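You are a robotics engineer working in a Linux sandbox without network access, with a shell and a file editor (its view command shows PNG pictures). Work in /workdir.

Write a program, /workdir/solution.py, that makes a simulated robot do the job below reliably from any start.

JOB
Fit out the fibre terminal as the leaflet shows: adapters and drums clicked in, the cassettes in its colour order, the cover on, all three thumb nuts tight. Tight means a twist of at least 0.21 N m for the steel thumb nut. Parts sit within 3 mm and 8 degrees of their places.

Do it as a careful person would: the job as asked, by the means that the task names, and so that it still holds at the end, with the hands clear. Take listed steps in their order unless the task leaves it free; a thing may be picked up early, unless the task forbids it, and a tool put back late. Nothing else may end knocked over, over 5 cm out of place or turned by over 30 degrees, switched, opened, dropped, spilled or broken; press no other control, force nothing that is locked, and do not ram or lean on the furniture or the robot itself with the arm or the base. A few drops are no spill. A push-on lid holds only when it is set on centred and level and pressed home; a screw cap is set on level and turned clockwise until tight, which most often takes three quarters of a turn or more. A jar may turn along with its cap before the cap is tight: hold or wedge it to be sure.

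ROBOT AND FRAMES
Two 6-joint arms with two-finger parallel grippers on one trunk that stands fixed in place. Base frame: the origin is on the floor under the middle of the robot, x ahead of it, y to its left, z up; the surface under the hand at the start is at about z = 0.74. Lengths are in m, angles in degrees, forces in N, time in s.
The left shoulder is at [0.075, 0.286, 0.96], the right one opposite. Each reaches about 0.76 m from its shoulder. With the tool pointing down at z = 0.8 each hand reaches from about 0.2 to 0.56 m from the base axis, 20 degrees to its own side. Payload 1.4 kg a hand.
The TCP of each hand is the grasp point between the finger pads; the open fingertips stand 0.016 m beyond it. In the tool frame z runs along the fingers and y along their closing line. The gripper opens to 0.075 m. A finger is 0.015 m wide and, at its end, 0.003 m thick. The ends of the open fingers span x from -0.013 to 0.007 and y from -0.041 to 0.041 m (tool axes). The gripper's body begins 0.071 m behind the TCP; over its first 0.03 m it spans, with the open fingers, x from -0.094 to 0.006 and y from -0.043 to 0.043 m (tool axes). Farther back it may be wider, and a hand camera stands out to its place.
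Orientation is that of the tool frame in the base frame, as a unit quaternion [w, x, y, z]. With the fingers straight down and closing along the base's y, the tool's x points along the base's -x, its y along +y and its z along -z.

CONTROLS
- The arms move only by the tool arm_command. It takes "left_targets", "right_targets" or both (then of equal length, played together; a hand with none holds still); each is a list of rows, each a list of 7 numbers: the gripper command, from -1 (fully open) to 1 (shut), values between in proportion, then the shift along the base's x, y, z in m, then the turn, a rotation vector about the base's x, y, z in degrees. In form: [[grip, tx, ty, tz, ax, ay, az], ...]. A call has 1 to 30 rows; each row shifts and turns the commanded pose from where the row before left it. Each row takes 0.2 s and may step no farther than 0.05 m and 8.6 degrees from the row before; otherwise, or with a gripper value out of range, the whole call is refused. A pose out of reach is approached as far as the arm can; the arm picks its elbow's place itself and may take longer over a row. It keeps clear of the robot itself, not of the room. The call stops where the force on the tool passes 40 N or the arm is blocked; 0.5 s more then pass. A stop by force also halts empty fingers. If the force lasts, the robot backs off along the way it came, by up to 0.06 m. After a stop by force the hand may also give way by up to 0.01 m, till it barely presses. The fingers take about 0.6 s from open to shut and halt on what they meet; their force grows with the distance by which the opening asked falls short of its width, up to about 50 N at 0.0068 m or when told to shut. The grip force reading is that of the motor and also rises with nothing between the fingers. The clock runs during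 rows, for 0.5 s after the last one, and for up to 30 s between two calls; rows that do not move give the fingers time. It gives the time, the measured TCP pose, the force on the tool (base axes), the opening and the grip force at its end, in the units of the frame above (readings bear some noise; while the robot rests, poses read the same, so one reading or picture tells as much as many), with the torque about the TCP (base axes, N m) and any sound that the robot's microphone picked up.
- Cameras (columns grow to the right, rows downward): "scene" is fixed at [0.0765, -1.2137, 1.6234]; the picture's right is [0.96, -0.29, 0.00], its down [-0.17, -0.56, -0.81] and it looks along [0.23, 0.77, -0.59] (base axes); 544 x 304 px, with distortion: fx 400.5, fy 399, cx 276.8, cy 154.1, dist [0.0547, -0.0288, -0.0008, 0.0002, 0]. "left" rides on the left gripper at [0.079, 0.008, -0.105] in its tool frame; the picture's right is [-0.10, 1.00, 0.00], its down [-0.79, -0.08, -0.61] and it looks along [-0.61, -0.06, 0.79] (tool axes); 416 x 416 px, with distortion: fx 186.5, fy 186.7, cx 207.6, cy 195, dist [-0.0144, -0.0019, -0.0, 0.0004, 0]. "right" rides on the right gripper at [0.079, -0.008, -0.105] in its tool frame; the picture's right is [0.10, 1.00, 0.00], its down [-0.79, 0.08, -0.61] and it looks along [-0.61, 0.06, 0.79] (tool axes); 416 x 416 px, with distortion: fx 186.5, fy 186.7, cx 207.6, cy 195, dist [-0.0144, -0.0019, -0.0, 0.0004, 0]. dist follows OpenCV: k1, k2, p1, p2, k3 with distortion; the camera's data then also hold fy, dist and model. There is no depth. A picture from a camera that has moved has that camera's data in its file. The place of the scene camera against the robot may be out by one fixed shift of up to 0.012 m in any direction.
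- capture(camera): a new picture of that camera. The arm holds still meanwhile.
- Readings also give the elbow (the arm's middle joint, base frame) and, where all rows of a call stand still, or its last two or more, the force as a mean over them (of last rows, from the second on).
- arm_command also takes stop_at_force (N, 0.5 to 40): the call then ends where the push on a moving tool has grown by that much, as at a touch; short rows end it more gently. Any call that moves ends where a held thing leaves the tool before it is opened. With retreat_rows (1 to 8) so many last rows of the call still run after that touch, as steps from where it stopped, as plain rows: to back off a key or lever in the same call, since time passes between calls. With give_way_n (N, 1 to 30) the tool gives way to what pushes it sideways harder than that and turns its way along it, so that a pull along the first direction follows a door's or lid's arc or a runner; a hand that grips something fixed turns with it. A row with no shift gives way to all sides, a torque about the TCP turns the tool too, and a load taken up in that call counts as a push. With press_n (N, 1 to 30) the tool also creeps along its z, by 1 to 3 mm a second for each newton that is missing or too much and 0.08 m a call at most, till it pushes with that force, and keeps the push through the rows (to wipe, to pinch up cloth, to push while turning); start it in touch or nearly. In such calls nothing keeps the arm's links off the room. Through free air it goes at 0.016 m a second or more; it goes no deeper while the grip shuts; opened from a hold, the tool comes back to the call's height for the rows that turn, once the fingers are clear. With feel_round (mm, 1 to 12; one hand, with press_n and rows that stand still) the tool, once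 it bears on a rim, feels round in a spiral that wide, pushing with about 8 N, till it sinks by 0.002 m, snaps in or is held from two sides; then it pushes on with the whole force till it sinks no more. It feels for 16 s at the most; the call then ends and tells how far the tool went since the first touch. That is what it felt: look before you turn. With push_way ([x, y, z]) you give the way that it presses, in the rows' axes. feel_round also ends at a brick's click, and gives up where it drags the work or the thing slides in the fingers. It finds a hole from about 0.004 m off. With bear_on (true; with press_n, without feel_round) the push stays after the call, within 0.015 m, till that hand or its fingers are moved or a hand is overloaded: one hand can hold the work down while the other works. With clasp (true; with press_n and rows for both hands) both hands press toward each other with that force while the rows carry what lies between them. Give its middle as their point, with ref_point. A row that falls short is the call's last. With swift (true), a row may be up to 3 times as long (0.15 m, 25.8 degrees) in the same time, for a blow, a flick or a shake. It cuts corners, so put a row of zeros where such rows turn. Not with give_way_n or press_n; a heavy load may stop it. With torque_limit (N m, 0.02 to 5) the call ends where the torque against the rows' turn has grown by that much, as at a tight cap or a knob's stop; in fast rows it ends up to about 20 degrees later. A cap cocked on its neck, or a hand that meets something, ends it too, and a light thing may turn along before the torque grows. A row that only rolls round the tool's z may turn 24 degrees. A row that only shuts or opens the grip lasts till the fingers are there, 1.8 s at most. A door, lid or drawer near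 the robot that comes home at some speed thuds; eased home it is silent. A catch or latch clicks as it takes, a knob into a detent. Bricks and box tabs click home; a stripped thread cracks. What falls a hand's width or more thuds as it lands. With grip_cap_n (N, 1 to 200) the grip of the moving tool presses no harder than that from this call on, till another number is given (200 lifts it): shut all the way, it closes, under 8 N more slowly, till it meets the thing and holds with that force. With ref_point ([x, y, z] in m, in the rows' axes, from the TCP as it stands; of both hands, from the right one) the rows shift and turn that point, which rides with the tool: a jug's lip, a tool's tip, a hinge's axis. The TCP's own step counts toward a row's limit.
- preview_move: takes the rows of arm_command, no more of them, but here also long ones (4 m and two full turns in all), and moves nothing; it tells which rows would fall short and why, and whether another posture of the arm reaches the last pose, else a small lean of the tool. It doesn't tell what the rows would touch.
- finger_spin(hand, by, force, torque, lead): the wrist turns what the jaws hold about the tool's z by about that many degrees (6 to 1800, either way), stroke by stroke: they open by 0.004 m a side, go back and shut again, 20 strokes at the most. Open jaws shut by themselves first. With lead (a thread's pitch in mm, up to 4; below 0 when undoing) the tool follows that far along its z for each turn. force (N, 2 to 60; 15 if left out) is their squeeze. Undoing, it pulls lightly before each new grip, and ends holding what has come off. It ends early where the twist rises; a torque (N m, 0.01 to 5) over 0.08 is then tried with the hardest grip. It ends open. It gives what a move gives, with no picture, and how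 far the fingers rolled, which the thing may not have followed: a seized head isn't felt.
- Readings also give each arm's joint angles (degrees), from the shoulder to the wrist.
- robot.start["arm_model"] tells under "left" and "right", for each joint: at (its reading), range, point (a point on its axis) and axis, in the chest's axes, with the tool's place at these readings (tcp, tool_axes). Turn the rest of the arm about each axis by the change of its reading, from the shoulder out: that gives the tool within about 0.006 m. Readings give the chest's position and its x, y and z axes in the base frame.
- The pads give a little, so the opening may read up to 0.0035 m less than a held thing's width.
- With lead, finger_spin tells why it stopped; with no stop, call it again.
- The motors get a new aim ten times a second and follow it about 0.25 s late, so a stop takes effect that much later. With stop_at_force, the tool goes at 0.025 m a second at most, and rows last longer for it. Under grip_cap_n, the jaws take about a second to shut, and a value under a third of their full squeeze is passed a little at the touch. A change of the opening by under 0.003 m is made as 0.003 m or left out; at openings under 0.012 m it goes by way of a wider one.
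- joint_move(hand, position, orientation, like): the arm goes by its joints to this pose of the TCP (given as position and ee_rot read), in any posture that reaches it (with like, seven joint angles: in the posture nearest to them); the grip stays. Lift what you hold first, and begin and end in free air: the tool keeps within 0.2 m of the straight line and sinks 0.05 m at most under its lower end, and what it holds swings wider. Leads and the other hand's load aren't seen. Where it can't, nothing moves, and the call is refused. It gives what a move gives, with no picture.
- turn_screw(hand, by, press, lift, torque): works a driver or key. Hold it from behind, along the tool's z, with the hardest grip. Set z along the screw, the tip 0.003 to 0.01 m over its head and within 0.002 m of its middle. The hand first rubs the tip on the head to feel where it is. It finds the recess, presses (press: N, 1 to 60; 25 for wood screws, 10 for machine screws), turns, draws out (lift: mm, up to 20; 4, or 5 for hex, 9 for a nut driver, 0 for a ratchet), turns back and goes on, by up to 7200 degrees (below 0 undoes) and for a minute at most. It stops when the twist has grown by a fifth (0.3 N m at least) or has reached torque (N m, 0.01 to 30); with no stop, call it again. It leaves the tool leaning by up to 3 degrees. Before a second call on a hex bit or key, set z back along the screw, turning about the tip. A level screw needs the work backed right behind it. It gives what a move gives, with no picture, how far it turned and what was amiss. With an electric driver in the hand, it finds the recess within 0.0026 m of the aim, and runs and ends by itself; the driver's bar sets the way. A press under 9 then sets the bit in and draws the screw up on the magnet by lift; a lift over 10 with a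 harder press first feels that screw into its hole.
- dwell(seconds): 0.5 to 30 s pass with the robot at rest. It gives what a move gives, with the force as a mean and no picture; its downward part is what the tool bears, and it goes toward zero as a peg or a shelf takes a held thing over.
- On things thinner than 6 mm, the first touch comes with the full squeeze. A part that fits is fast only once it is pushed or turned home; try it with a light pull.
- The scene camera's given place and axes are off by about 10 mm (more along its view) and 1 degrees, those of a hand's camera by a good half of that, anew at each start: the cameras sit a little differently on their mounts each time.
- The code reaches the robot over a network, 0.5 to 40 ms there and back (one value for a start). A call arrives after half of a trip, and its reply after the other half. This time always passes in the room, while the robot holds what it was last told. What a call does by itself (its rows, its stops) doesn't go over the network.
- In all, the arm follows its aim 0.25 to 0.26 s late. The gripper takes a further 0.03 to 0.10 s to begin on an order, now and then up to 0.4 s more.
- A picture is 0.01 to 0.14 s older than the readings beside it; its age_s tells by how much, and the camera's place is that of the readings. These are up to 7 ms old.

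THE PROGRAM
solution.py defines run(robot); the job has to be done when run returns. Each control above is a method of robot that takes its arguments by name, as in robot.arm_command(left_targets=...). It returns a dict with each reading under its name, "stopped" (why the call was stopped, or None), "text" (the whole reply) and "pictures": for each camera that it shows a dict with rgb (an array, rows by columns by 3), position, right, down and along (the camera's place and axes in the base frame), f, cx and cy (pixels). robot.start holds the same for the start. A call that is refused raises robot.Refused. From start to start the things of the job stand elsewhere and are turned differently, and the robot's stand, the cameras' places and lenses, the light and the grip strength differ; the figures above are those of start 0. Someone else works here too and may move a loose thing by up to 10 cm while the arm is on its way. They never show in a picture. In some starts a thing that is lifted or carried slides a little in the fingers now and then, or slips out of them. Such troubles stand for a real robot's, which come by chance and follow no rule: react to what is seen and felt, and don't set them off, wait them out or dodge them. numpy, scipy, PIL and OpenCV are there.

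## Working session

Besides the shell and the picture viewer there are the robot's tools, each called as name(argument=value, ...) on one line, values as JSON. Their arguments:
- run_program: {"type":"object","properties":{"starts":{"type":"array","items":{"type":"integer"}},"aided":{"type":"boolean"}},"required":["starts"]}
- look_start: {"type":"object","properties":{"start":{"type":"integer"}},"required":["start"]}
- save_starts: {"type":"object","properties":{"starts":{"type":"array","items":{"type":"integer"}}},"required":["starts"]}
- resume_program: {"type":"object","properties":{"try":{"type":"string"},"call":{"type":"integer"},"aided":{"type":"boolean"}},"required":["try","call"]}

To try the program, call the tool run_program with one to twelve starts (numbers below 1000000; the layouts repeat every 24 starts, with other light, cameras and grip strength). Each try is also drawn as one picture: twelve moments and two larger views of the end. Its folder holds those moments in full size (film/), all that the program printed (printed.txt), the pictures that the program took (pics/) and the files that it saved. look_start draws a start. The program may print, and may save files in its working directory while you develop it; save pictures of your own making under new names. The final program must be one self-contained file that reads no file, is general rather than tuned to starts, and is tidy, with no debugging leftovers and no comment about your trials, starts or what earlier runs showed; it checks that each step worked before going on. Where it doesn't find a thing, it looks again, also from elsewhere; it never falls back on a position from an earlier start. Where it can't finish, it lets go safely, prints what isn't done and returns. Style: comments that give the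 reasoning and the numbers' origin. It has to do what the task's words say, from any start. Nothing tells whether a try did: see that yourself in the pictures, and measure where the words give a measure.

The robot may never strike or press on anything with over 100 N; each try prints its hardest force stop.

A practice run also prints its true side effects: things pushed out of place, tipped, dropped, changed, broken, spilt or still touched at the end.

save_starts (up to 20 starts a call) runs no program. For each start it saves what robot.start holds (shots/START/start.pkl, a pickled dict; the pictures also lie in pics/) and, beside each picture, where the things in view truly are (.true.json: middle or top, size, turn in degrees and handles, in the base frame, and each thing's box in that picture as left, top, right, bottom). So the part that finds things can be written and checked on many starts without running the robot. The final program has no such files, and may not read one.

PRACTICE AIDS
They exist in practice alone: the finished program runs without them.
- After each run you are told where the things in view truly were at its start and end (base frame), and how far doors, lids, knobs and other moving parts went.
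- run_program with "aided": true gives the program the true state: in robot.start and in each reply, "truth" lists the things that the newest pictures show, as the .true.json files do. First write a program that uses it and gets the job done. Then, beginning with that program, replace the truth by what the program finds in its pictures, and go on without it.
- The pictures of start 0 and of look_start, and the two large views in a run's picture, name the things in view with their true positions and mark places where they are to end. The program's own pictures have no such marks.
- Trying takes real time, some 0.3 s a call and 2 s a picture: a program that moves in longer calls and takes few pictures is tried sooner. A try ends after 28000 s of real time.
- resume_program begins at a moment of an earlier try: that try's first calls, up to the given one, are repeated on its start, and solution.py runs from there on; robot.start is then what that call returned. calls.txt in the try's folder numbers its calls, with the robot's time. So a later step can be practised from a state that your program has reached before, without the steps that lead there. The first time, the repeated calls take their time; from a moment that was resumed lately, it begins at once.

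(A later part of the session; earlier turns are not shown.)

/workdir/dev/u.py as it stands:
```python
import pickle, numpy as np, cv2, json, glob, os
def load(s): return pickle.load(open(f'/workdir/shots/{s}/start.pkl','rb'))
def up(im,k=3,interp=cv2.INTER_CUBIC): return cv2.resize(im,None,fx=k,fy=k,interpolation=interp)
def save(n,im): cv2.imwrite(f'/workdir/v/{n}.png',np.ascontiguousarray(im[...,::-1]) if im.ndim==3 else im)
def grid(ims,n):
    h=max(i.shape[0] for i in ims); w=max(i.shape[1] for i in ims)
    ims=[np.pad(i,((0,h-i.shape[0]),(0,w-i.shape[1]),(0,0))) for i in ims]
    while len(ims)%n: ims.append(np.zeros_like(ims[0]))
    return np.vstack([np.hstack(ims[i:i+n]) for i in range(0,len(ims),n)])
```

```bash
cd /workdir; ls -R runs/003_start0; cut -c1-400 runs/003_start0/printed.txt; cat runs/003_start0/calls.txt | cut -c1-200
```

```text
runs/003_start0:
calls.txt
film
film.png
log.pkl
pics
printed.txt
solution.py

runs/003_start0/film:
00_0s.png
01_0s.png
02_3s.png
03_3s.png
04_3s.png
05_8s.png
06_8s.png
07_13s.png
08_13s.png
09_13s.png
10_15s.png
11_15s.png

runs/003_start0/pics:
000_left.json
000_left.png
000_right.json
000_right.png
000_scene.json
000_scene.png
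002_scene.json
002_scene.png
004_right.json
004_right.png
006_right.json
006_right.png
009_right.json
009_right.png
011_right.json
011_right.png
013_right.json
013_right.png
015_right.json
015_right.png
018_right.json
018_right.png
020_right.json
020_right.png
022_right.json
022_right.png
/workdir/runs/003_start0 ['.link', 'solution.py', 'printed.txt', 'pics'] True 2
['Refused', 'start']
[{'name': 'terminal housing', 'centre': [0.488, -0.126, 0.777], 'size': [0.26, 0.21, 0.074], 'yaw': -92.0, 'tilt': 0, 'foot_top_z': [0.74, 0.814]}, {'name': 'splitter cartridge', 'centre': [0.274, 0.298, 0.746], 'size': [0.08, 0.05, 0.012], 'yaw': -131.0, 'tilt': 0, 'foot_top_z': [0.74, 0.752]}, {'name': 'blue splice cassette', 'centre': [0.378, 0.112, 0.744], 'size': [0.1, 0.056, 0.009], 'yaw': -
move left [0.3, 0.35, 0.97] got [0.3, 0.3503, 0.9696] [ 0.3  0.  -0.2] None 2.6 [] 3.42
time: 2.6
left_position: [0.3, 0.3503, 0.9696]
left_ee_rot: [0.0, 0.002, 1.0, 0.003]
left_contact_force: [-2.6, -1.3, -1.5]
left_moment: [0.03, 0.03, 0.06]
left_grip_width: 0.0749
left_grasp_force: 0.0
left_joint angles: [-9.8, 3.5, 0.0, 103.4, 73.1, 90.4, -10.0]
left_elbow: [0.096, 0.3059, 1.2239]
right_position: [0.3272, -0.2207, 0.9695]
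right_ee_rot: [0.0, 0.0, 1.0, 0.003]
right_contact_force: [-0.4, -0.1, 0.1]
right_moment: [-0.04, 0.01, 0.05]
right_grip_width: 0.0749
right_grasp_force: 0.0
right_joint angles: [14.2, 10.6, 0.0, 95.4, 73.9, 89.7, 14.2]
right_elbow: [0.126, -0.283, 1.2201]
left joints allow a turn about the tool's z of: [110.0, -130.0]
chest position: [-0.0, 0.0002, 0.9598]
chest axes: [[1.0, 0.0, 0.0], [0.0, 1.0, 0.0], [0.0, 0.0, 1.0]]
cap 1.27 None
taken
move right [0.5, -0.13, 1.0] got [0.4984, -0.1306, 1.0024] [ 0.3  0.2 -0. ] None 4.8 [] 2.49
cap 1.88 None
move right [0.62, -0.05, 1.0] got [0.6216, -0.0508, 0.9985] [ 0.1 -0.2 -0.2] None 6.3 [] 1.87
cap 0.93 None
move right [0.62, -0.2, 1.0] got [0.62, -0.1977, 0.9964] [-0.5  0.2  0.2] None 7.9 [] 1.95
cap 1.3 None
move right [0.6, -0.2, 0.92] got [0.6006, -0.2007, 0.9268] [-0.2 -0.6 -0.1] None 9.1 [] 1.57
cap 0.87 None
move right [0.6, -0.05, 0.92] got [0.5973, -0.0521, 0.9177] [ 0.3 -0.1  0.1] None 10.9 [] 2.32
cap 0.88 None
move right [0.55, -0.13, 0.95] got [0.5516, -0.1266, 0.9492] [-0.2 -0.5  0.1] None 12.6 [] 1.82
cap 1.19 None
move right [0.55, -0.13, 0.9] got [0.5503, -0.1278, 0.9473] [-0.2 -9.9  0.1] None 13.4 [] 0.88
cap 1.2 None
move right [0.5, -0.13, 0.9] got [0.5418, -0.1298, 0.9397] [ -0.1 -16.9   0.1] None 14.3 [] 0.98
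cap 0.85 None
move right [0.57, -0.13, 0.87] got [0.5414, -0.1288, 0.9389] [  0.  -16.7   0.2] None 15.1 [] 0.86
cap 0.91 None
[{'name': 'terminal housing', 'centre': [0.488, -0.126, 0.777], 'size': [0.26, 0.21, 0.074], 'yaw': -92.0, 'tilt': 0, 'foot_top_z': [0.74, 0.814]}, {'name': 'splitter cartridge', 'centre': [0.274, 0.298, 0.746], 'size': [0.08, 0.05, 0.012], 'yaw': -131.0, 'tilt': 0, 'foot_top_z': [0.74, 0.752]}, {'name': 'blue splice cassette', 'centre': [0.378, 0.112, 0.744], 'size': [0.1, 0.056, 0.009], 'yaw': -
1 2.6 s arm_command
2 2.6 s capture
3 4.8 s arm_command
4 4.8 s capture
5 6.3 s arm_command
6 6.4 s capture
7 7.9 s arm_command
8 8.0 s capture
9 9.1 s arm_command
10 9.2 s capture
11 10.9 s arm_command
12 11.0 s capture
13 12.6 s arm_command
14 12.7 s capture
15 13.4 s arm_command
16 13.4 s capture
17 14.3 s arm_command
18 14.3 s capture
19 15.1 s arm_command
20 15.1 s capture
```

View /workdir/runs/003_start0/film.png

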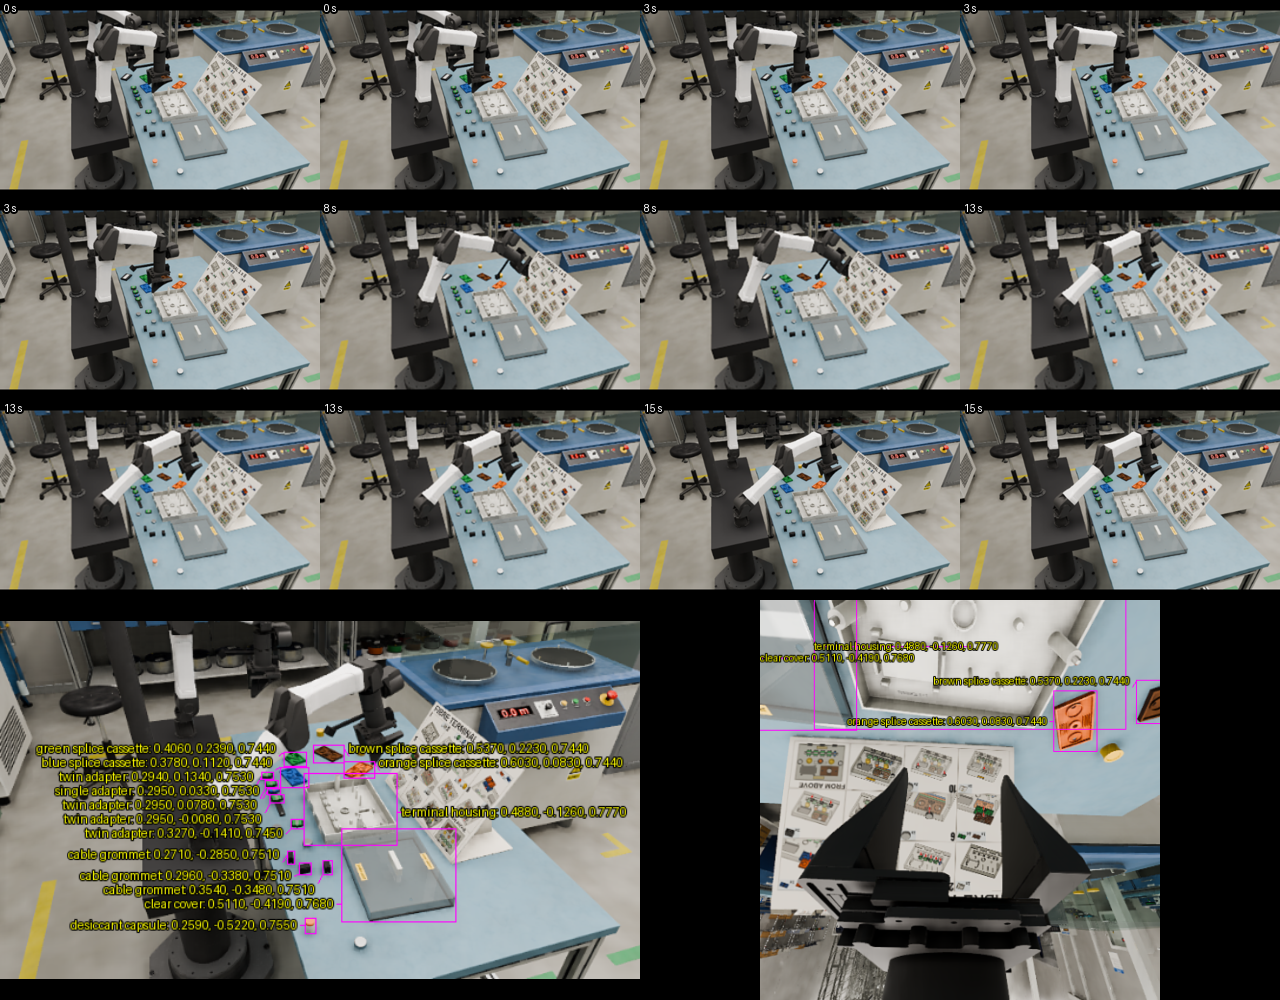

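```bash
cd /workdir/dev; python3 -c "
from u import *
L=pickle.load(open('../runs/003_start0/log.pkl','rb'))
print(L[1].keys())
ims=[l['pictures']['right']['rgb'][::-1,::-1] for l in L[1:]]
save('a',grid([up(i,2) for i in ims[:4]],2))
save('b',grid([up(i,2) for i in ims[4:8]],2))
"
```

```text
dict_keys(['stopped', 'text', 'taken', 'truth', 'pictures'])
```

View /workdir/v/a.png

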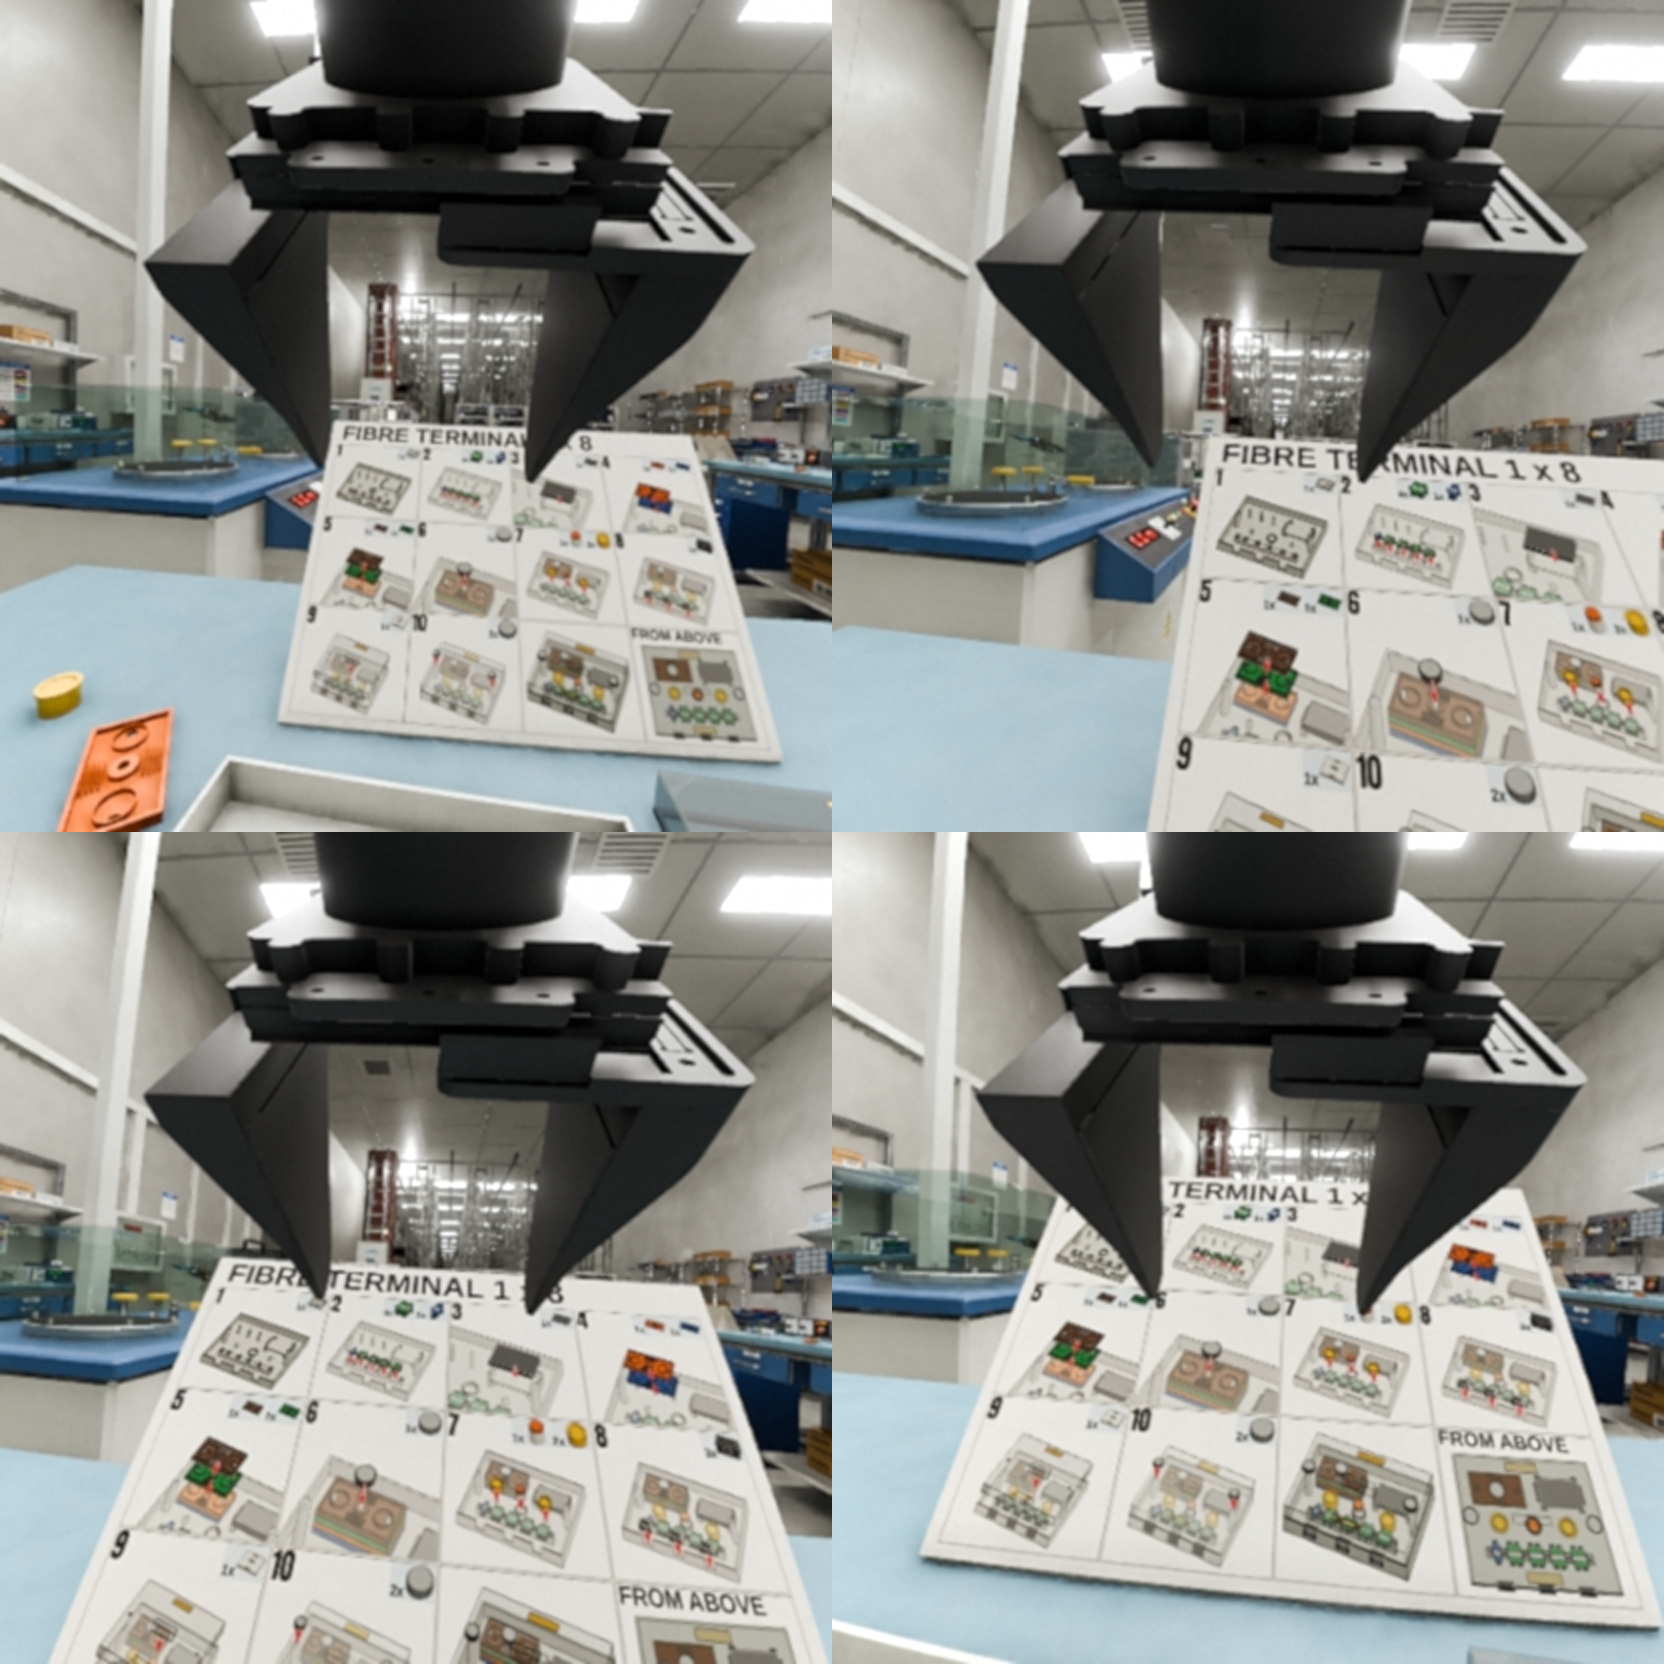

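View /workdir/v/b.png

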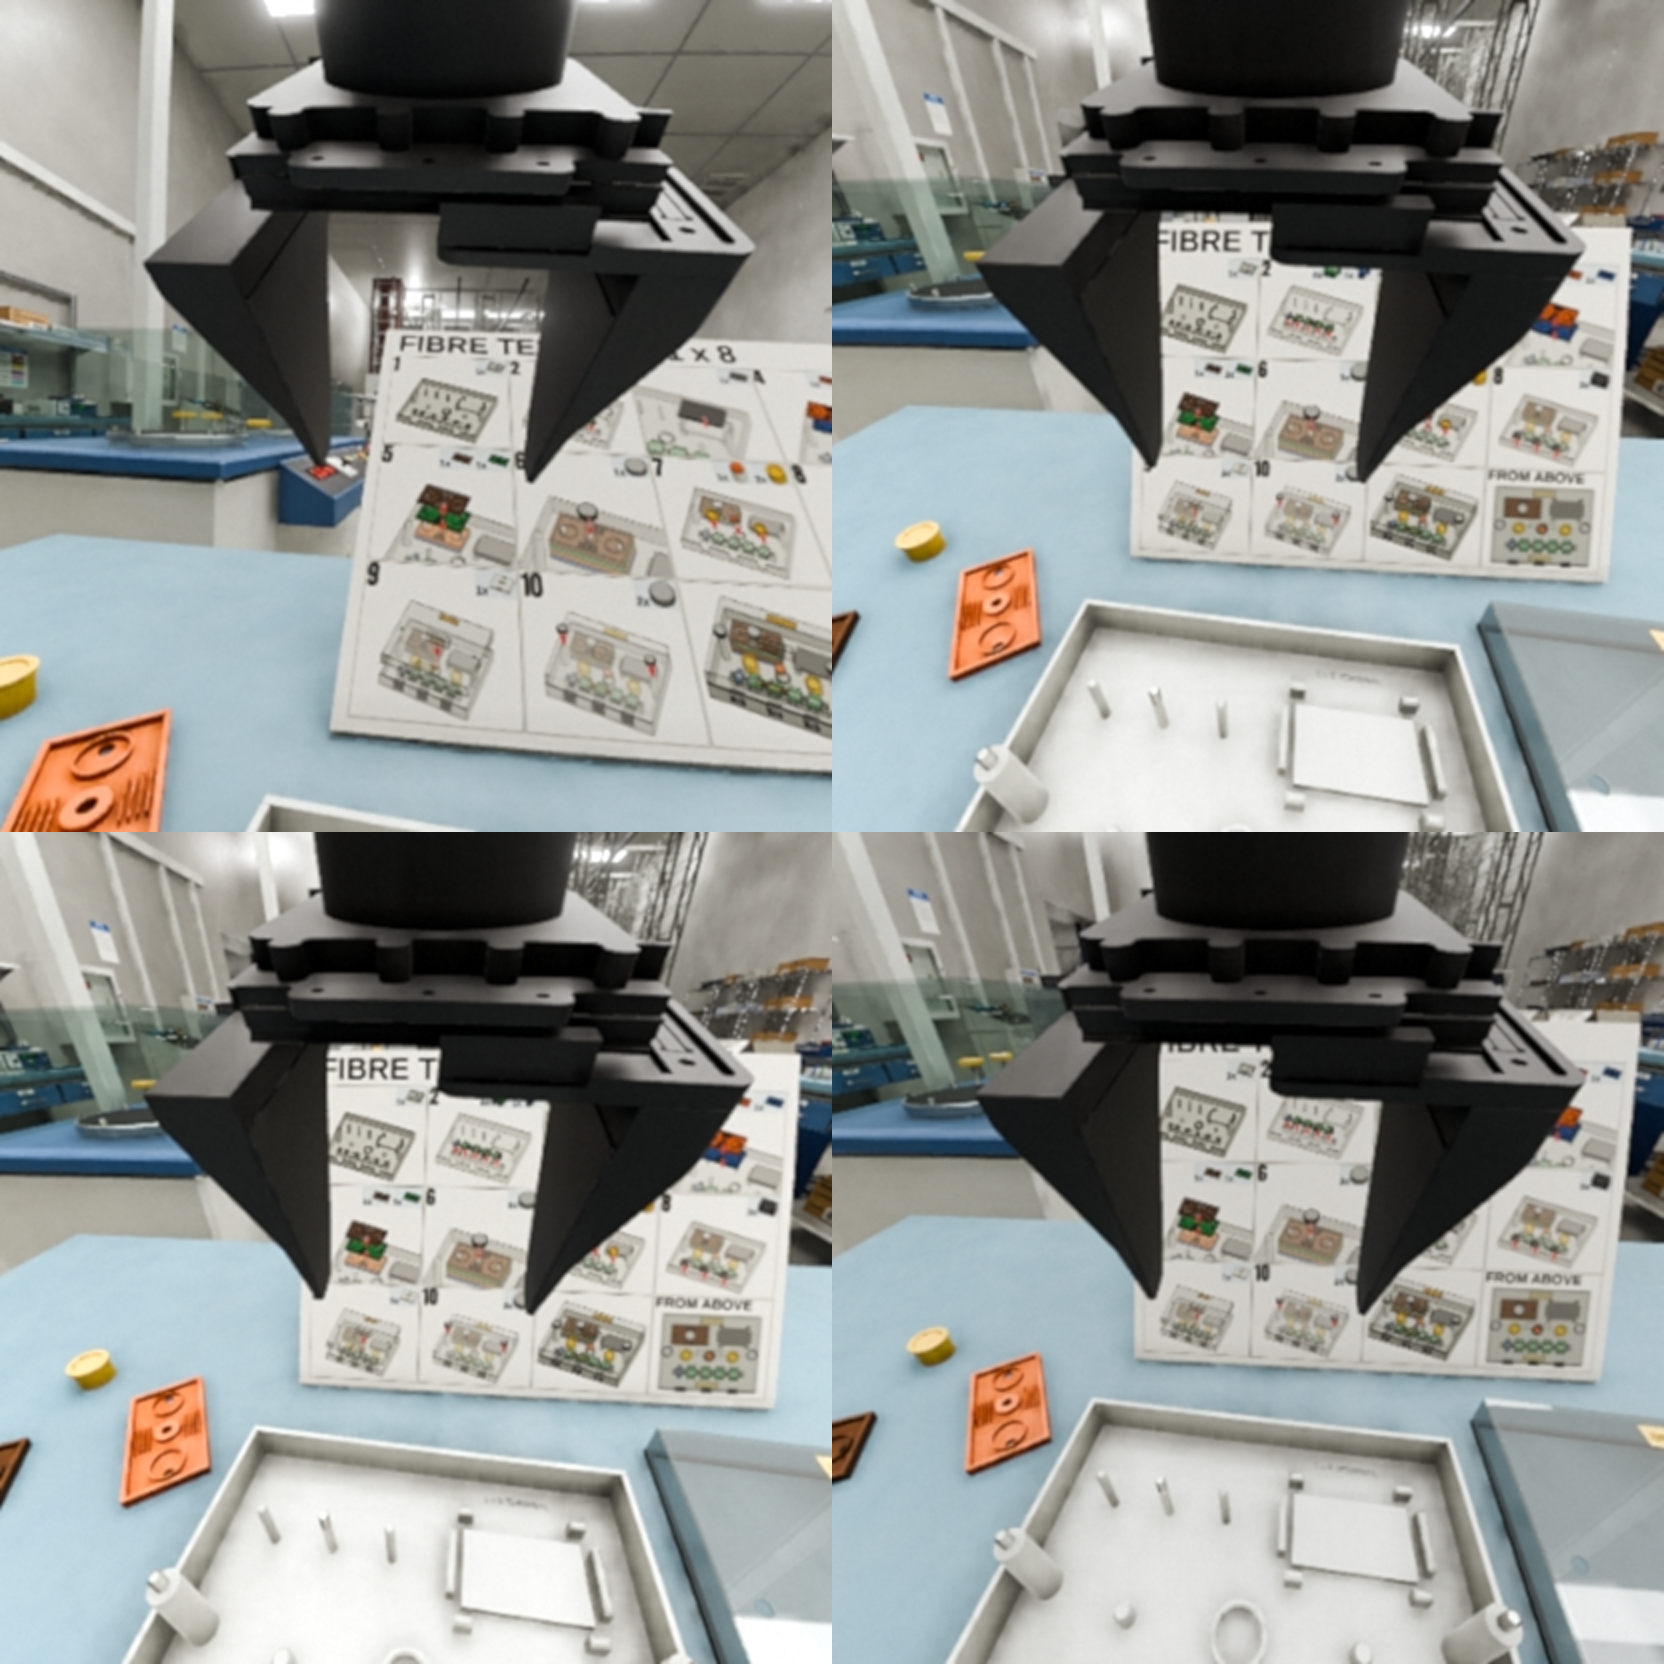

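```bash
cd /workdir/dev; cat > kin.py <<'E'
import numpy as np
from scipy.spatial.transform import Rotation as Rot
def R_of(q): return Rot.from_quat([q[1],q[2],q[3],q[0]]).as_matrix()
def rotv(v): return Rot.from_rotvec(v).as_matrix()
def logR(R): return Rot.from_matrix(R).as_rotvec()
def Rz(a): return rotv([0,0,np.radians(a)])
def Ry(a): return rotv([0,np.radians(a),0])
def Rx(a): return rotv([np.radians(a),0,0])
DOWN=np.diag([-1.,1,-1])
def ori(yaw=0,pitch=0,roll=0): return Rz(yaw)@Ry(-pitch)@Rz(roll)@DOWN
J=[0,1,3,4,5,6]
class Kin:
    def __init__(s,start,h):
        m=start['arm_model'][h]; c=np.array(start['chest position'])
        s.at=np.radians(np.array(m['at'])[J]); s.rng=np.radians(np.array(m['range'])[J])
        s.pt=np.array(m['point'])[J]+c; s.ax=np.array(m['axis'])[J]; s.ax/=np.linalg.norm(s.ax,axis=1)[:,None]
        s.p=np.array(m['tcp'])+c; s.R=Rot.from_matrix(np.array(m['tool_axes']).T).as_matrix()
    def fk(s,q,jac=False):
        R=np.eye(3); t=np.zeros(3); A=[];P=[]
        for i in range(6):
            a=R@s.ax[i]; p=R@s.pt[i]+t; A.append(a);P.append(p)
            Q=rotv(a*(q[i]-s.at[i])); R=Q@R; t=Q@(t-p)+p
        p=R@s.p+t
        if jac:
            A=np.array(A);P=np.array(P)
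            return p,R@s.R,np.vstack([np.cross(A,p-P).T,A.T]),P
        return p,R@s.R
    def ik(s,p,R,q=None):
        q=s.at.copy() if q is None else q.copy()
        for it in range(80):
            pp,RR,Jm,_=s.fk(q,True); e=np.r_[p-pp,.2*logR(R@RR.T)]; Jm[3:]*=.2
            if np.linalg.norm(e)<2e-4: return q,True
            d=np.linalg.solve(Jm.T@Jm+1e-5*np.eye(6),Jm.T@e); d*=min(1,.3/abs(d).max())
            q=np.clip(q+d,s.rng[:,0],s.rng[:,1])
        return q,False
E
python3 -c "
from u import *; from kin import *
np.set_printoptions(precision=4,suppress=True,linewidth=150)
for s in (0,1,5):
  d=load(s)
  for h in ('left','right'):
    k=Kin(d,h); q=np.radians([0,0,90,90,90,0]); p,R,Jm,P=k.fk(q,True); print(h,p,logR(R@DOWN.T),'\n',P.ravel(), '\n',Jm[3:].T.ravel() ) if s<2 else None
d=load(0); k=Kin(d,'left')
for z in (.75,.78,.82,.87,.92):
  for roll in (0,90,115):
    row=[]
    for pitch in (0,5,10,15,20,25,30,35,40,45,50):
        lo,hi=.3,.8
        for i in range(9):
            m=(lo+hi)/2
            q,ok=k.ik(np.array([.06+m,.3,z]),ori(0,pitch,roll),np.radians([0,50,60,60,90,roll]))
            if ok: lo=m
            else: hi=m
        row.append(lo)
    print(z,roll,np.round(row,3))
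for s in range(12):
    seen={}
    for c in ('scene','left','right'):
        for t in json.load(open(f'../shots/{s}/pics/000_{c}.true.json'))['things']: seen[(t['name'],tuple(t['centre']))]=t
    rad=lambda c:min(np.hypot(c[0]-.06,c[1]-.3),np.hypot(c[0]-.06,c[1]+.3))
    print(s,' '.join(f'{k[0].split()[0][:4]}:{rad(k[1]):.2f}' for k in sorted(seen)), 'strip',np.median([k[1][0] for k in seen if 'adapter' in k[0]]))
"
```

```text
left [0.281  0.3002 1.0435] [-0.0001 -0.0001 -0.    ] 
 [0.06   0.3002 0.9189 0.08   0.3002 0.9598 0.08   0.3001 1.2238 0.325  0.3002 1.2838 0.3646 0.3002 1.2098 0.325  0.3002 1.1745] 
 [ 0.      0.     -1.     -0.0001  1.      0.     -0.0001  1.     -0.     -0.0001  1.     -0.      1.      0.0001  0.0001 -0.0001  0.0001  1.    ]
right [ 0.281  -0.2998  1.0435] [-0.0001 -0.0001 -0.    ] 
 [ 0.06   -0.2998  0.9189  0.08   -0.2998  0.9598  0.08   -0.2998  1.2238  0.325  -0.2998  1.2838  0.3645 -0.2998  1.2099  0.325  -0.2998  1.1745] 
 [ 0.      0.      1.      0.      1.      0.      0.      1.      0.      0.      1.      0.     -1.      0.     -0.0002  0.0001 -0.0001 -1.    ]
left [0.281  0.3    1.0436] [ 0.0001 -0.0001 -0.    ] 
 [0.06   0.3    0.919  0.08   0.3    0.9599 0.08   0.2999 1.2239 0.325  0.3    1.2839 0.3645 0.3    1.21   0.325  0.3    1.1747] 
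 [ 0.      0.     -1.     -0.0001  1.      0.     -0.0001  1.     -0.     -0.0001  1.     -0.      1.      0.      0.     -0.     -0.0001  1.    ]
right [ 0.281  -0.2999  1.0436] [ 0.0001 -0.0001 -0.    ] 
 [ 0.06   -0.3     0.919   0.08   -0.3     0.9599  0.08   -0.3     1.2239  0.325  -0.3     1.2839  0.3645 -0.3     1.2099  0.325  -0.3     1.1746] 
 [ 0.      0.      1.      0.      1.      0.      0.      1.      0.      0.      1.      0.     -1.      0.     -0.0001  0.0001  0.0001 -1.    ]
0.75 0 [0.491 0.512 0.533 0.555 0.576 0.597 0.617 0.638 0.656 0.675 0.692]
0.75 90 [0.533 0.554 0.575 0.596 0.616 0.636 0.654 0.672 0.688 0.702 0.715]
0.75 115 [0.552 0.573 0.594 0.614 0.634 0.653 0.671 0.687 0.702 0.715 0.726]
0.78 0 [0.488 0.509 0.53  0.552 0.573 0.595 0.615 0.636 0.655 0.674 0.692]
0.78 90 [0.53  0.552 0.572 0.594 0.614 0.634 0.654 0.672 0.689 0.704 0.718]
0.78 115 [0.55  0.571 0.592 0.612 0.633 0.653 0.67  0.688 0.703 0.717 0.729]
0.82 0 [0.483 0.503 0.524 0.545 0.567 0.589 0.611 0.631 0.652 0.671 0.69 ]
0.82 90 [0.525 0.545 0.567 0.588 0.61  0.63  0.65  0.669 0.687 0.703 0.718]
0.82 115 [0.543 0.565 0.586 0.608 0.628 0.649 0.667 0.686 0.702 0.717 0.731]
0.87 0 [0.467 0.489 0.511 0.532 0.554 0.576 0.599 0.62  0.642 0.662 0.683]
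0.87 90 [0.509 0.533 0.555 0.576 0.598 0.619 0.641 0.661 0.68  0.697 0.714]
0.87 115 [0.529 0.552 0.574 0.596 0.617 0.639 0.659 0.679 0.696 0.713 0.728]
0.92 0 [0.441 0.468 0.491 0.514 0.536 0.559 0.581 0.605 0.627 0.649 0.67 ]
0.92 90 [0.483 0.512 0.536 0.559 0.581 0.604 0.626 0.648 0.668 0.688 0.705]
0.92 115 [0.501 0.531 0.557 0.579 0.602 0.624 0.646 0.666 0.686 0.704 0.721]
0 blue:0.37 brow:0.48 cabl:0.21 cabl:0.24 cabl:0.30 clea:0.47 desi:0.30 gree:0.35 oran:0.58 sing:0.36 spli:0.21 term:0.46 twin:0.29 twin:0.37 twin:0.32 twin:0.31 strip 0.295
1 blue:0.49 brow:0.61 cabl:0.36 cabl:0.37 cabl:0.39 clea:0.54 desi:0.31 gree:0.48 oran:0.63 sing:0.41 spli:0.37 term:0.57 twin:0.42 twin:0.39 twin:0.36 twin:0.34 strip 0.395
2 blue:0.40 brow:0.55 cabl:0.31 cabl:0.38 cabl:0.47 clea:0.53 desi:0.39 gree:0.65 oran:0.53 sing:0.35 spli:0.44 term:0.60 twin:0.40 twin:0.37 twin:0.34 twin:0.41 strip 0.395
3 blue:0.66 brow:0.67 cabl:0.28 cabl:0.28 cabl:0.35 clea:0.44 desi:0.48 gree:0.46 oran:0.57 sing:0.33 spli:0.37 term:0.53 twin:0.28 twin:0.31 twin:0.39 twin:0.35 strip 0.345
4 blue:0.33 brow:0.62 cabl:0.30 cabl:0.30 cabl:0.36 clea:0.53 desi:0.32 gree:0.46 oran:0.56 sing:0.30 spli:0.45 term:0.55 twin:0.28 twin:0.34 twin:0.35 twin:0.35 strip 0.348
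5 blue:0.48 brow:0.67 cabl:0.26 cabl:0.38 cabl:0.42 clea:0.53 desi:0.31 gree:0.49 oran:0.56 sing:0.36 spli:0.41 term:0.52 twin:0.34 twin:0.38 twin:0.33 twin:0.31 strip 0.345
6 blue:0.33 brow:0.57 cabl:0.30 cabl:0.37 cabl:0.37 clea:0.55 desi:0.39 gree:0.70 oran:0.58 sing:0.37 spli:0.43 term:0.59 twin:0.39 twin:0.34 twin:0.36 twin:0.45 strip 0.399
7 blue:0.56 brow:0.58 cabl:0.38 cabl:0.39 cabl:0.42 clea:0.60 desi:0.35 gree:0.58 oran:0.71 sing:0.44 spli:0.42 term:0.61 twin:0.48 twin:0.46 twin:0.42 twin:0.47 strip 0.446
8 blue:0.40 brow:0.62 cabl:0.33 cabl:0.28 cabl:0.61 clea:0.47 desi:0.34 gree:0.37 oran:0.51 sing:0.31 spli:0.32 term:0.52 twin:0.33 twin:0.29 twin:0.29 twin:0.39 strip 0.345
9 blue:0.49 brow:0.68 cabl:0.33 cabl:0.35 cabl:0.35 clea:0.53 desi:0.30 gree:0.54 oran:0.63 sing:0.37 spli:0.43 term:0.60 twin:0.34 twin:0.42 twin:0.39 twin:0.36 strip 0.395
10 blue:0.48 brow:0.63 cabl:0.34 cabl:0.32 cabl:0.39 clea:0.65 desi:0.43 gree:0.47 oran:0.58 sing:0.35 spli:0.37 term:0.58 twin:0.41 twin:0.37 twin:0.34 twin:0.34 strip 0.395
11 blue:0.51 brow:0.70 cabl:0.36 cabl:0.42 cabl:0.39 clea:0.55 desi:0.37 gree:0.52 oran:0.71 sing:0.37 spli:0.32 term:0.58 twin:0.34 twin:0.42 twin:0.44 twin:0.45 strip 0.395
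```

```bash
cd /workdir; cat > dev/ex.py <<'E'
import numpy as np, time, pickle
from kin import *
np.set_printoptions(precision=4,suppress=True,linewidth=170)
class Ex:
    def __init__(s,robot):
        s.robot=robot; s.r=robot.start; s.log=[]; s.g={'left':-1,'right':-1}; s.t0=time.time()
    def pose(s,h): return np.array(s.r[h+'_position']),R_of(s.r[h+'_ee_rot'])
    def rows(s,h,rows,**kw):
        s.r=s.robot.arm_command(**{h+'_targets':[[float(x) for x in r] for r in rows]},**kw); return s.r
    def move(s,h,p,R,g=None,step=.04,**kw):
        if g is not None: s.g[h]=g
        p0,R0=s.pose(h); d=np.array(p)-p0; w=np.degrees(logR(R@R0.T))
        n=int(max(1,np.ceil(np.linalg.norm(d)/step),np.ceil(np.linalg.norm(w)/8)))
        r=s.rows(h,[[s.g[h],*(d/n),*(w/n)]]*n,**kw)
        p1,R1=s.pose(h)
        print('move',h,np.array(p),'err',((p1-p)*1e3).round(1),np.degrees(logR(R1@R.T)).round(1),r['stopped'],r[h+'_contact_force'],r['time'],round(time.time()-s.t0))
        return r
    def cap(s,c,tag=''):
        r=s.robot.capture(camera=c); s.log.append(dict(cam=c,tag=tag,pic=r['pictures'][c],r={k:v for k,v in s.r.items() if k!='pictures'},truth=r.get('truth'))); return r
    def save(s): pickle.dump(s.log,open('log.pkl','wb'))
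E
cat > solution.py <<'E'
import sys; sys.path.insert(0,'/workdir/dev')
from ex import *
def run(robot):
    print('wall',time.time())
    e=Ex(robot)
    H=[t for t in robot.start['truth'] if 'housing' in t['name']][0]; hx,hy,_=H['centre']
    e.move('left',[.3,.42,.97],ori())
    e.move('right',[.33,-.2,.95],ori(15,10))
    for i in range(3):
        r=e.rows('right',[[-1,0,0,0,0,0,0]]); print(r['right_position'],r['right_contact_force'])
    for ax in range(3):
      for d in (1,1,1,1,1,1,-1,-1,-1,-1,-1,-1):
        row=[-1,0,0,0,0,0,0]; row[1+ax]=d*.001
        r=e.rows('right',[row]); print(ax,d,r['right_position'],r['right_contact_force'])
    def view(cam,yaw,pitch,roll=0):
        R=ori(yaw,pitch,roll); p=np.array(cam)-R@[.079,-.008,-.105]
        assert p[2]>.845,p
        e.move('right',p,R); e.cap('right')
    view([hx-.17,hy,1.03],0,0)
    view([hx-.12,hy,.96],0,0)
    view([hx-.12,hy-.06,.96],0,5)
    view([hx-.12,hy+.06,.96],0,5)
    view([hx-.04,hy+.06,.95],0,15)
    view([hx-.04,hy-.06,.95],0,15)
    view([hx-.13,hy-.06,.91],0,30)
    view([hx-.13,hy+.06,.91],0,30)
    view([hx-.2,hy+.04,.89],0,35)
    view([hx-.2,hy-.04,.89],0,35)
    view([hx-.1,hy-.12,.94],40,15)
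    view([hx-.05,hy-.14,.95],80,10)
    view([hx-.04,hy-.04,.96],90,0)
    view([hx-.12,hy,.96],0,0)
    view([hx-.1,hy+.1,.96],-45,0)
    view([hx-.06,hy+.12,.96],-75,0)
    e.save()
    print('wall',time.time())
E
```

```text
(no output)
```

run_program(starts=[0,24], aided=true)

```text
start 0: the program ran to its end; ended at 55 s after 73 calls; force stops 0; side effects: none; picture: runs/004_start0/film.png
truly, at the start (base frame, m): terminal housing middle [0.488, -0.126, 0.777], turned -92.0 degrees; splitter cartridge middle [0.274, 0.298, 0.746], turned -131.0 degrees; blue splice cassette middle [0.378, 0.112, 0.744], turned -78.0 degrees; orange splice cassette middle [0.603, 0.083, 0.744], turned -146.0 degrees; green splice cassette middle [0.406, 0.239, 0.744], turned -73.0 degrees; brown splice cassette middle [0.537, 0.223, 0.744], turned -63.0 degrees; desiccant capsule middle [0.259, -0.522, 0.755], turned -138.0 degrees; cable grommet middle [0.296, -0.338, 0.751], turned 178.0 degrees; cable grommet middle [0.354, -0.348, 0.751], turned 82.0 degrees; cable grommet middle [0.271, -0.285, 0.751], turned -99.0 degrees; clear cover middle [0.511, -0.419, 0.768], turned -94.0 degrees; single adapter middle [0.295, 0.033, 0.753], turned -90.0 degrees; twin adapter middle [0.294, 0.134, 0.753], turned -102.0 degrees; twin adapter middle [0.295, 0.078, 0.753], turned -90.0 degrees; twin adapter middle [0.295, -0.008, 0.753], turned -90.0 degrees; twin adapter middle [0.327, -0.141, 0.745], turned -104.0 degrees
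truly, at the end (base frame, m): terminal housing middle [0.488, -0.126, 0.777], turned -92.0 degrees; splitter cartridge middle [0.274, 0.298, 0.746], turned -131.0 degrees; blue splice cassette middle [0.378, 0.112, 0.744], turned -78.0 degrees; orange splice cassette middle [0.603, 0.083, 0.744], turned -146.0 degrees; green splice cassette middle [0.406, 0.239, 0.744], turned -73.0 degrees; brown splice cassette middle [0.537, 0.223, 0.744], turned -63.0 degrees; desiccant capsule middle [0.259, -0.522, 0.755], turned -138.0 degrees; cable grommet middle [0.296, -0.338, 0.751], turned 178.0 degrees; cable grommet middle [0.354, -0.348, 0.751], turned 82.0 degrees; cable grommet middle [0.271, -0.285, 0.751], turned -99.0 degrees; clear cover middle [0.511, -0.419, 0.768], turned -94.0 degrees; single adapter middle [0.295, 0.033, 0.753], turned -90.0 degrees; twin adapter middle [0.294, 0.134, 0.753], turned -102.0 degrees; twin adapter middle [0.295, 0.078, 0.753], turned -90.0 degrees; twin adapter middle [0.295, -0.008, 0.753], turned -90.0 degrees; twin adapter middle [0.327, -0.141, 0.745], turned -104.0 degrees
.1954, 0.9496] [-0.6, -1.3, 0.7]
1 -1 [0.3293, -0.1958, 0.9496] [0.2, 0.0, 1.2]
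1 -1 [0.3293, -0.1962, 0.9496] [-0.5, 0.7, 0.0]
1 -1 [0.3296, -0.1968, 0.9497] [0.5, 0.6, -0.1]
1 -1 [0.33, -0.1978, 0.9498] [0.2, 0.9, -0.1]
2 1 [0.3299, -0.1978, 0.9498] [-0.4, -0.3, -0.2]
2 1 [0.3299, -0.1976, 0.9505] [-3.4, -1.6, -2.3]
2 1 [0.3293, -0.1983, 0.9508] [1.1, 0.6, 0.4]
2 1 [0.3293, -0.1991, 0.9514] [-0.5, 0.2, -0.9]
2 1 [0.3292, -0.1988, 0.9524] [-0.4, -0.1, -0.7]
2 1 [0.329, -0.1992, 0.9532] [-0.9, -0.4, -1.3]
2 -1 [0.3287, -0.1991, 0.9531] [0.3, 0.1, -0.5]
2 -1 [0.3288, -0.199, 0.9531] [0.6, 1.1, 0.0]
2 -1 [0.3294, -0.1987, 0.953] [1.1, -0.4, 0.4]
2 -1 [0.3298, -0.1988, 0.9521] [0.0, -0.3, -0.1]
2 -1 [0.3297, -0.1979, 0.9513] [1.4, 0.8, 1.6]
2 -1 [0.3292, -0.1977, 0.95] [0.1, 0.4, 1.7]
move right [ 0.397 -0.118  0.925] err [ 1.1 -2.8  1.1] [-0.3 -0.3  0. ] None [-4.1, -1.5, -1.3] 33.5 44
move right [ 0.447 -0.118  0.855] err [-0.6  1.6 -0.9] [ 0.1  0.3 -0.2] None [-4.5, -1.5, 0.1] 34.7 47
move right [ 0.4559 -0.178   0.8623] err [-0.3  1.2 -1.9] [ 0.3 -0.   0.1] None [4.9, 1.5, 0.5] 35.7 49
move right [ 0.4559 -0.058   0.8623] err [ 0.3 -2.4  1.8] [-0.  -0.2  0.1] None [-6.7, -3.8, -2.2] 36.9 51
move right [ 0.5515 -0.058   0.869 ] err [-31.1   1.   -0.8] [0.  2.6 0. ] None [-2.0, -1.3, 0.6] 38.0 54
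move right [ 0.5515 -0.178   0.869 ] err [ 0.3 -1.9 -5.8] [-0.3  0.7 -0.4] None [-3.5, -1.2, -0.3] 39.4 57
move right [ 0.4789 -0.178   0.8586] err [ 4.1 -1.2  3.5] [ 0.4 -0.3  0.3] None [3.5, 0.1, -0.1] 40.4 59
move right [ 0.4789 -0.058   0.8586] err [-3.2  2.   2.9] [ 0.  -0.3  0.4] None [-4.9, -3.1, -1.1] 42.0 62
move right [ 0.4129 -0.078   0.8493] err [ 2.1  0.2 -1.5] [-0.3  0.4 -0.6] None [3.1, 2.5, 0.0] 43.0 65
move right [ 0.4129 -0.158   0.8493] err [-0.1 -0.3 -1.8] [-0.4 -0.  -0.4] None [-0.6, 1.0, -0.2] 44.2 67
move right [ 0.4621 -0.1734  0.859 ] err [-2.7 -0.3  0.7] [ 0.6 -0.2 -0. ] None [-3.9, -1.6, 0.1] 46.0 70
move right [ 0.4468 -0.17    0.8603] err [ 1.7 -2.5  1.4] [-0.4  0.3 -0.2] None [-0.6, -1.3, -0.7] 47.8 73
move right [ 0.44  -0.087  0.855] err [-0.6  0.6  0.2] [ 0.3 -0.   0.4] None [3.6, 1.8, -0.5] 49.2 76
move right [ 0.447 -0.118  0.855] err [-1.6  2.7 -4.6] [-0.2  0.6  0.6] None [-0.8, 0.2, -0.6] 52.2 80
move right [ 0.4495 -0.0762  0.855 ] err [ 2.3 -2.5  1.6] [-0.2 -0.2 -0.2] None [-1.9, -1.5, 0.1] 53.9 83
move right [ 0.4562 -0.0802  0.855 ] err [-0.7  2.  -0.6] [-0.2  0.1  0.3] None [-1.1, 0.8, -0.4] 55.3 86
wall 1798439292.4411328

start 24: the program ran to its end; ended at 53 s after 73 calls; force stops 0; side effects: none; picture: runs/004_start24/film.png
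truly, at the start (base frame, m): terminal housing middle [0.488, -0.126, 0.777], turned -92.0 degrees; splitter cartridge middle [0.274, 0.298, 0.746], turned -131.0 degrees; blue splice cassette middle [0.378, 0.112, 0.744], turned -78.0 degrees; orange splice cassette middle [0.603, 0.083, 0.744], turned -146.0 degrees; green splice cassette middle [0.406, 0.239, 0.744], turned -73.0 degrees; brown splice cassette middle [0.537, 0.223, 0.744], turned -63.0 degrees; desiccant capsule middle [0.259, -0.522, 0.755], turned -138.0 degrees; cable grommet middle [0.296, -0.338, 0.751], turned 178.0 degrees; cable grommet middle [0.354, -0.348, 0.751], turned 82.0 degrees; cable grommet middle [0.271, -0.285, 0.751], turned -99.0 degrees; clear cover middle [0.511, -0.419, 0.768], turned -94.0 degrees; single adapter middle [0.295, 0.033, 0.753], turned -90.0 degrees; twin adapter middle [0.294, 0.134, 0.753], turned -102.0 degrees; twin adapter middle [0.295, 0.078, 0.753], turned -90.0 degrees; twin adapter middle [0.295, -0.008, 0.753], turned -90.0 degrees; twin adapter middle [0.327, -0.141, 0.745], turned -104.0 degrees
truly, at the end (base frame, m): terminal housing middle [0.488, -0.126, 0.777], turned -92.0 degrees; splitter cartridge middle [0.274, 0.298, 0.746], turned -131.0 degrees; blue splice cassette middle [0.378, 0.112, 0.744], turned -78.0 degrees; orange splice cassette middle [0.603, 0.083, 0.744], turned -146.0 degrees; green splice cassette middle [0.406, 0.239, 0.744], turned -73.0 degrees; brown splice cassette middle [0.537, 0.223, 0.744], turned -63.0 degrees; desiccant capsule middle [0.259, -0.522, 0.755], turned -138.0 degrees; cable grommet middle [0.296, -0.338, 0.751], turned 178.0 degrees; cable grommet middle [0.354, -0.348, 0.751],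 turned 82.0 degrees; cable grommet middle [0.271, -0.285, 0.751], turned -99.0 degrees; clear cover middle [0.511, -0.419, 0.768], turned -94.0 degrees; single adapter middle [0.295, 0.033, 0.753], turned -90.0 degrees; twin adapter middle [0.294, 0.134, 0.753], turned -102.0 degrees; twin adapter middle [0.295, 0.078, 0.753], turned -90.0 degrees; twin adapter middle [0.295, -0.008, 0.753], turned -90.0 degrees; twin adapter middle [0.327, -0.141, 0.745], turned -104.0 degrees
6, -0.9]
1 -1 [0.33, -0.1957, 0.9499] [0.6, 0.2, 0.0]
1 -1 [0.3307, -0.1967, 0.95] [-0.1, 0.8, 1.4]
1 -1 [0.3307, -0.1968, 0.9501] [-0.6, 0.5, 0.2]
1 -1 [0.3307, -0.1971, 0.9498] [-0.7, 1.2, 0.5]
1 -1 [0.331, -0.1984, 0.9497] [-0.1, 0.8, -0.2]
2 1 [0.3312, -0.1995, 0.9499] [1.2, 0.2, 0.0]
2 1 [0.3305, -0.1995, 0.9497] [0.3, -0.8, -1.3]
2 1 [0.33, -0.1994, 0.9505] [-0.8, 0.8, -1.0]
2 1 [0.33, -0.1998, 0.951] [0.3, 0.0, -1.0]
2 1 [0.3295, -0.1998, 0.9515] [-0.9, 1.2, -1.0]
2 1 [0.3294, -0.1992, 0.9534] [-3.4, -1.1, -1.9]
2 -1 [0.3298, -0.2003, 0.9537] [1.1, 0.5, -0.2]
2 -1 [0.3298, -0.1999, 0.9536] [-0.1, -0.2, -0.6]
2 -1 [0.3298, -0.1999, 0.9533] [1.3, 0.1, 0.6]
2 -1 [0.3296, -0.2001, 0.9519] [-0.2, 0.2, 0.2]
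2 -1 [0.329, -0.1997, 0.9515] [1.3, 0.4, 0.5]
2 -1 [0.3295, -0.1999, 0.9511] [0.5, 0.6, 1.4]
move right [ 0.397 -0.118  0.925] err [ 1.2 -4.6  2.5] [ 0.2 -0.6  0.2] None [-4.4, -2.4, -1.8] 32.2 42
move right [ 0.447 -0.118  0.855] err [-4.3  4.4  1.8] [-0.2  0.5 -0.3] None [-6.4, -1.8, -0.5] 33.5 45
move right [ 0.4559 -0.178   0.8623] err [ 5.   1.9 -5.3] [0.2 0.3 0. ] None [4.3, 1.8, 0.1] 34.4 48
move right [ 0.4559 -0.058   0.8623] err [-3.9 -1.1  4.3] [ 0.3 -0.4  0. ] None [-4.9, -1.4, -1.7] 35.5 50
move right [ 0.5515 -0.058   0.869 ] err [-31.8   2.8  -1. ] [0.1 2.5 0.2] None [0.9, 0.9, -0.5] 36.6 53
move right [ 0.5515 -0.178   0.869 ] err [-1.4 -5.3 -7.8] [-0.7  1.1 -0.1] None [2.4, 0.5, 0.1] 38.0 56
move right [ 0.4789 -0.178   0.8586] err [ 1.  -2.1  0.4] [ 0.2 -0.1  0.4] None [5.0, 0.6, -0.2] 39.1 59
move right [ 0.4789 -0.058   0.8586] err [0.3 0.5 3.1] [ 0.4 -0.5 -0. ] None [-4.8, -3.3, -1.1] 40.4 62
move right [ 0.4129 -0.078   0.8493] err [1.6 1.8 0.1] [-0.2  0.4 -0.4] None [3.2, 2.1, -0.1] 41.3 64
move right [ 0.4129 -0.158   0.8493] err [-1.5  2.4 -0.1] [-0.4 -0.2  0. ] None [0.2, 0.0, 0.1] 42.5 66
move right [ 0.4621 -0.1734  0.859 ] err [-1.8 -3.4  1.2] [ 0.3 -0.4 -0.1] None [-5.7, -1.7, -0.2] 44.2 69
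move right [ 0.4468 -0.17    0.8603] err [ 1.6 -2.1 -0.1] [-0.2 -0.1 -0.5] None [-2.8, -0.5, -0.2] 45.9 73
move right [ 0.44  -0.087  0.855] err [-0.1 -1.1 -0.6] [0.2 0.4 0.4] None [-3.4, -2.4, -0.3] 47.0 75
move right [ 0.447 -0.118  0.855] err [-2.4  3.3 -1.2] [-0.1  0.5  0.6] None [4.0, 1.7, -0.2] 50.0 79
move right [ 0.4495 -0.0762  0.855 ] err [ 2.2 -1.4 -2.2] [ 0.1  0.2 -0.4] None [0.0, 0.5, 0.9] 51.7 83
move right [ 0.4562 -0.0802  0.855 ] err [-0.2  1.9  0. ] [-0.3 -0.   0.5] None [0.4, 0.2, 0.5] 53.0 85
wall 1798439292.4519942
```

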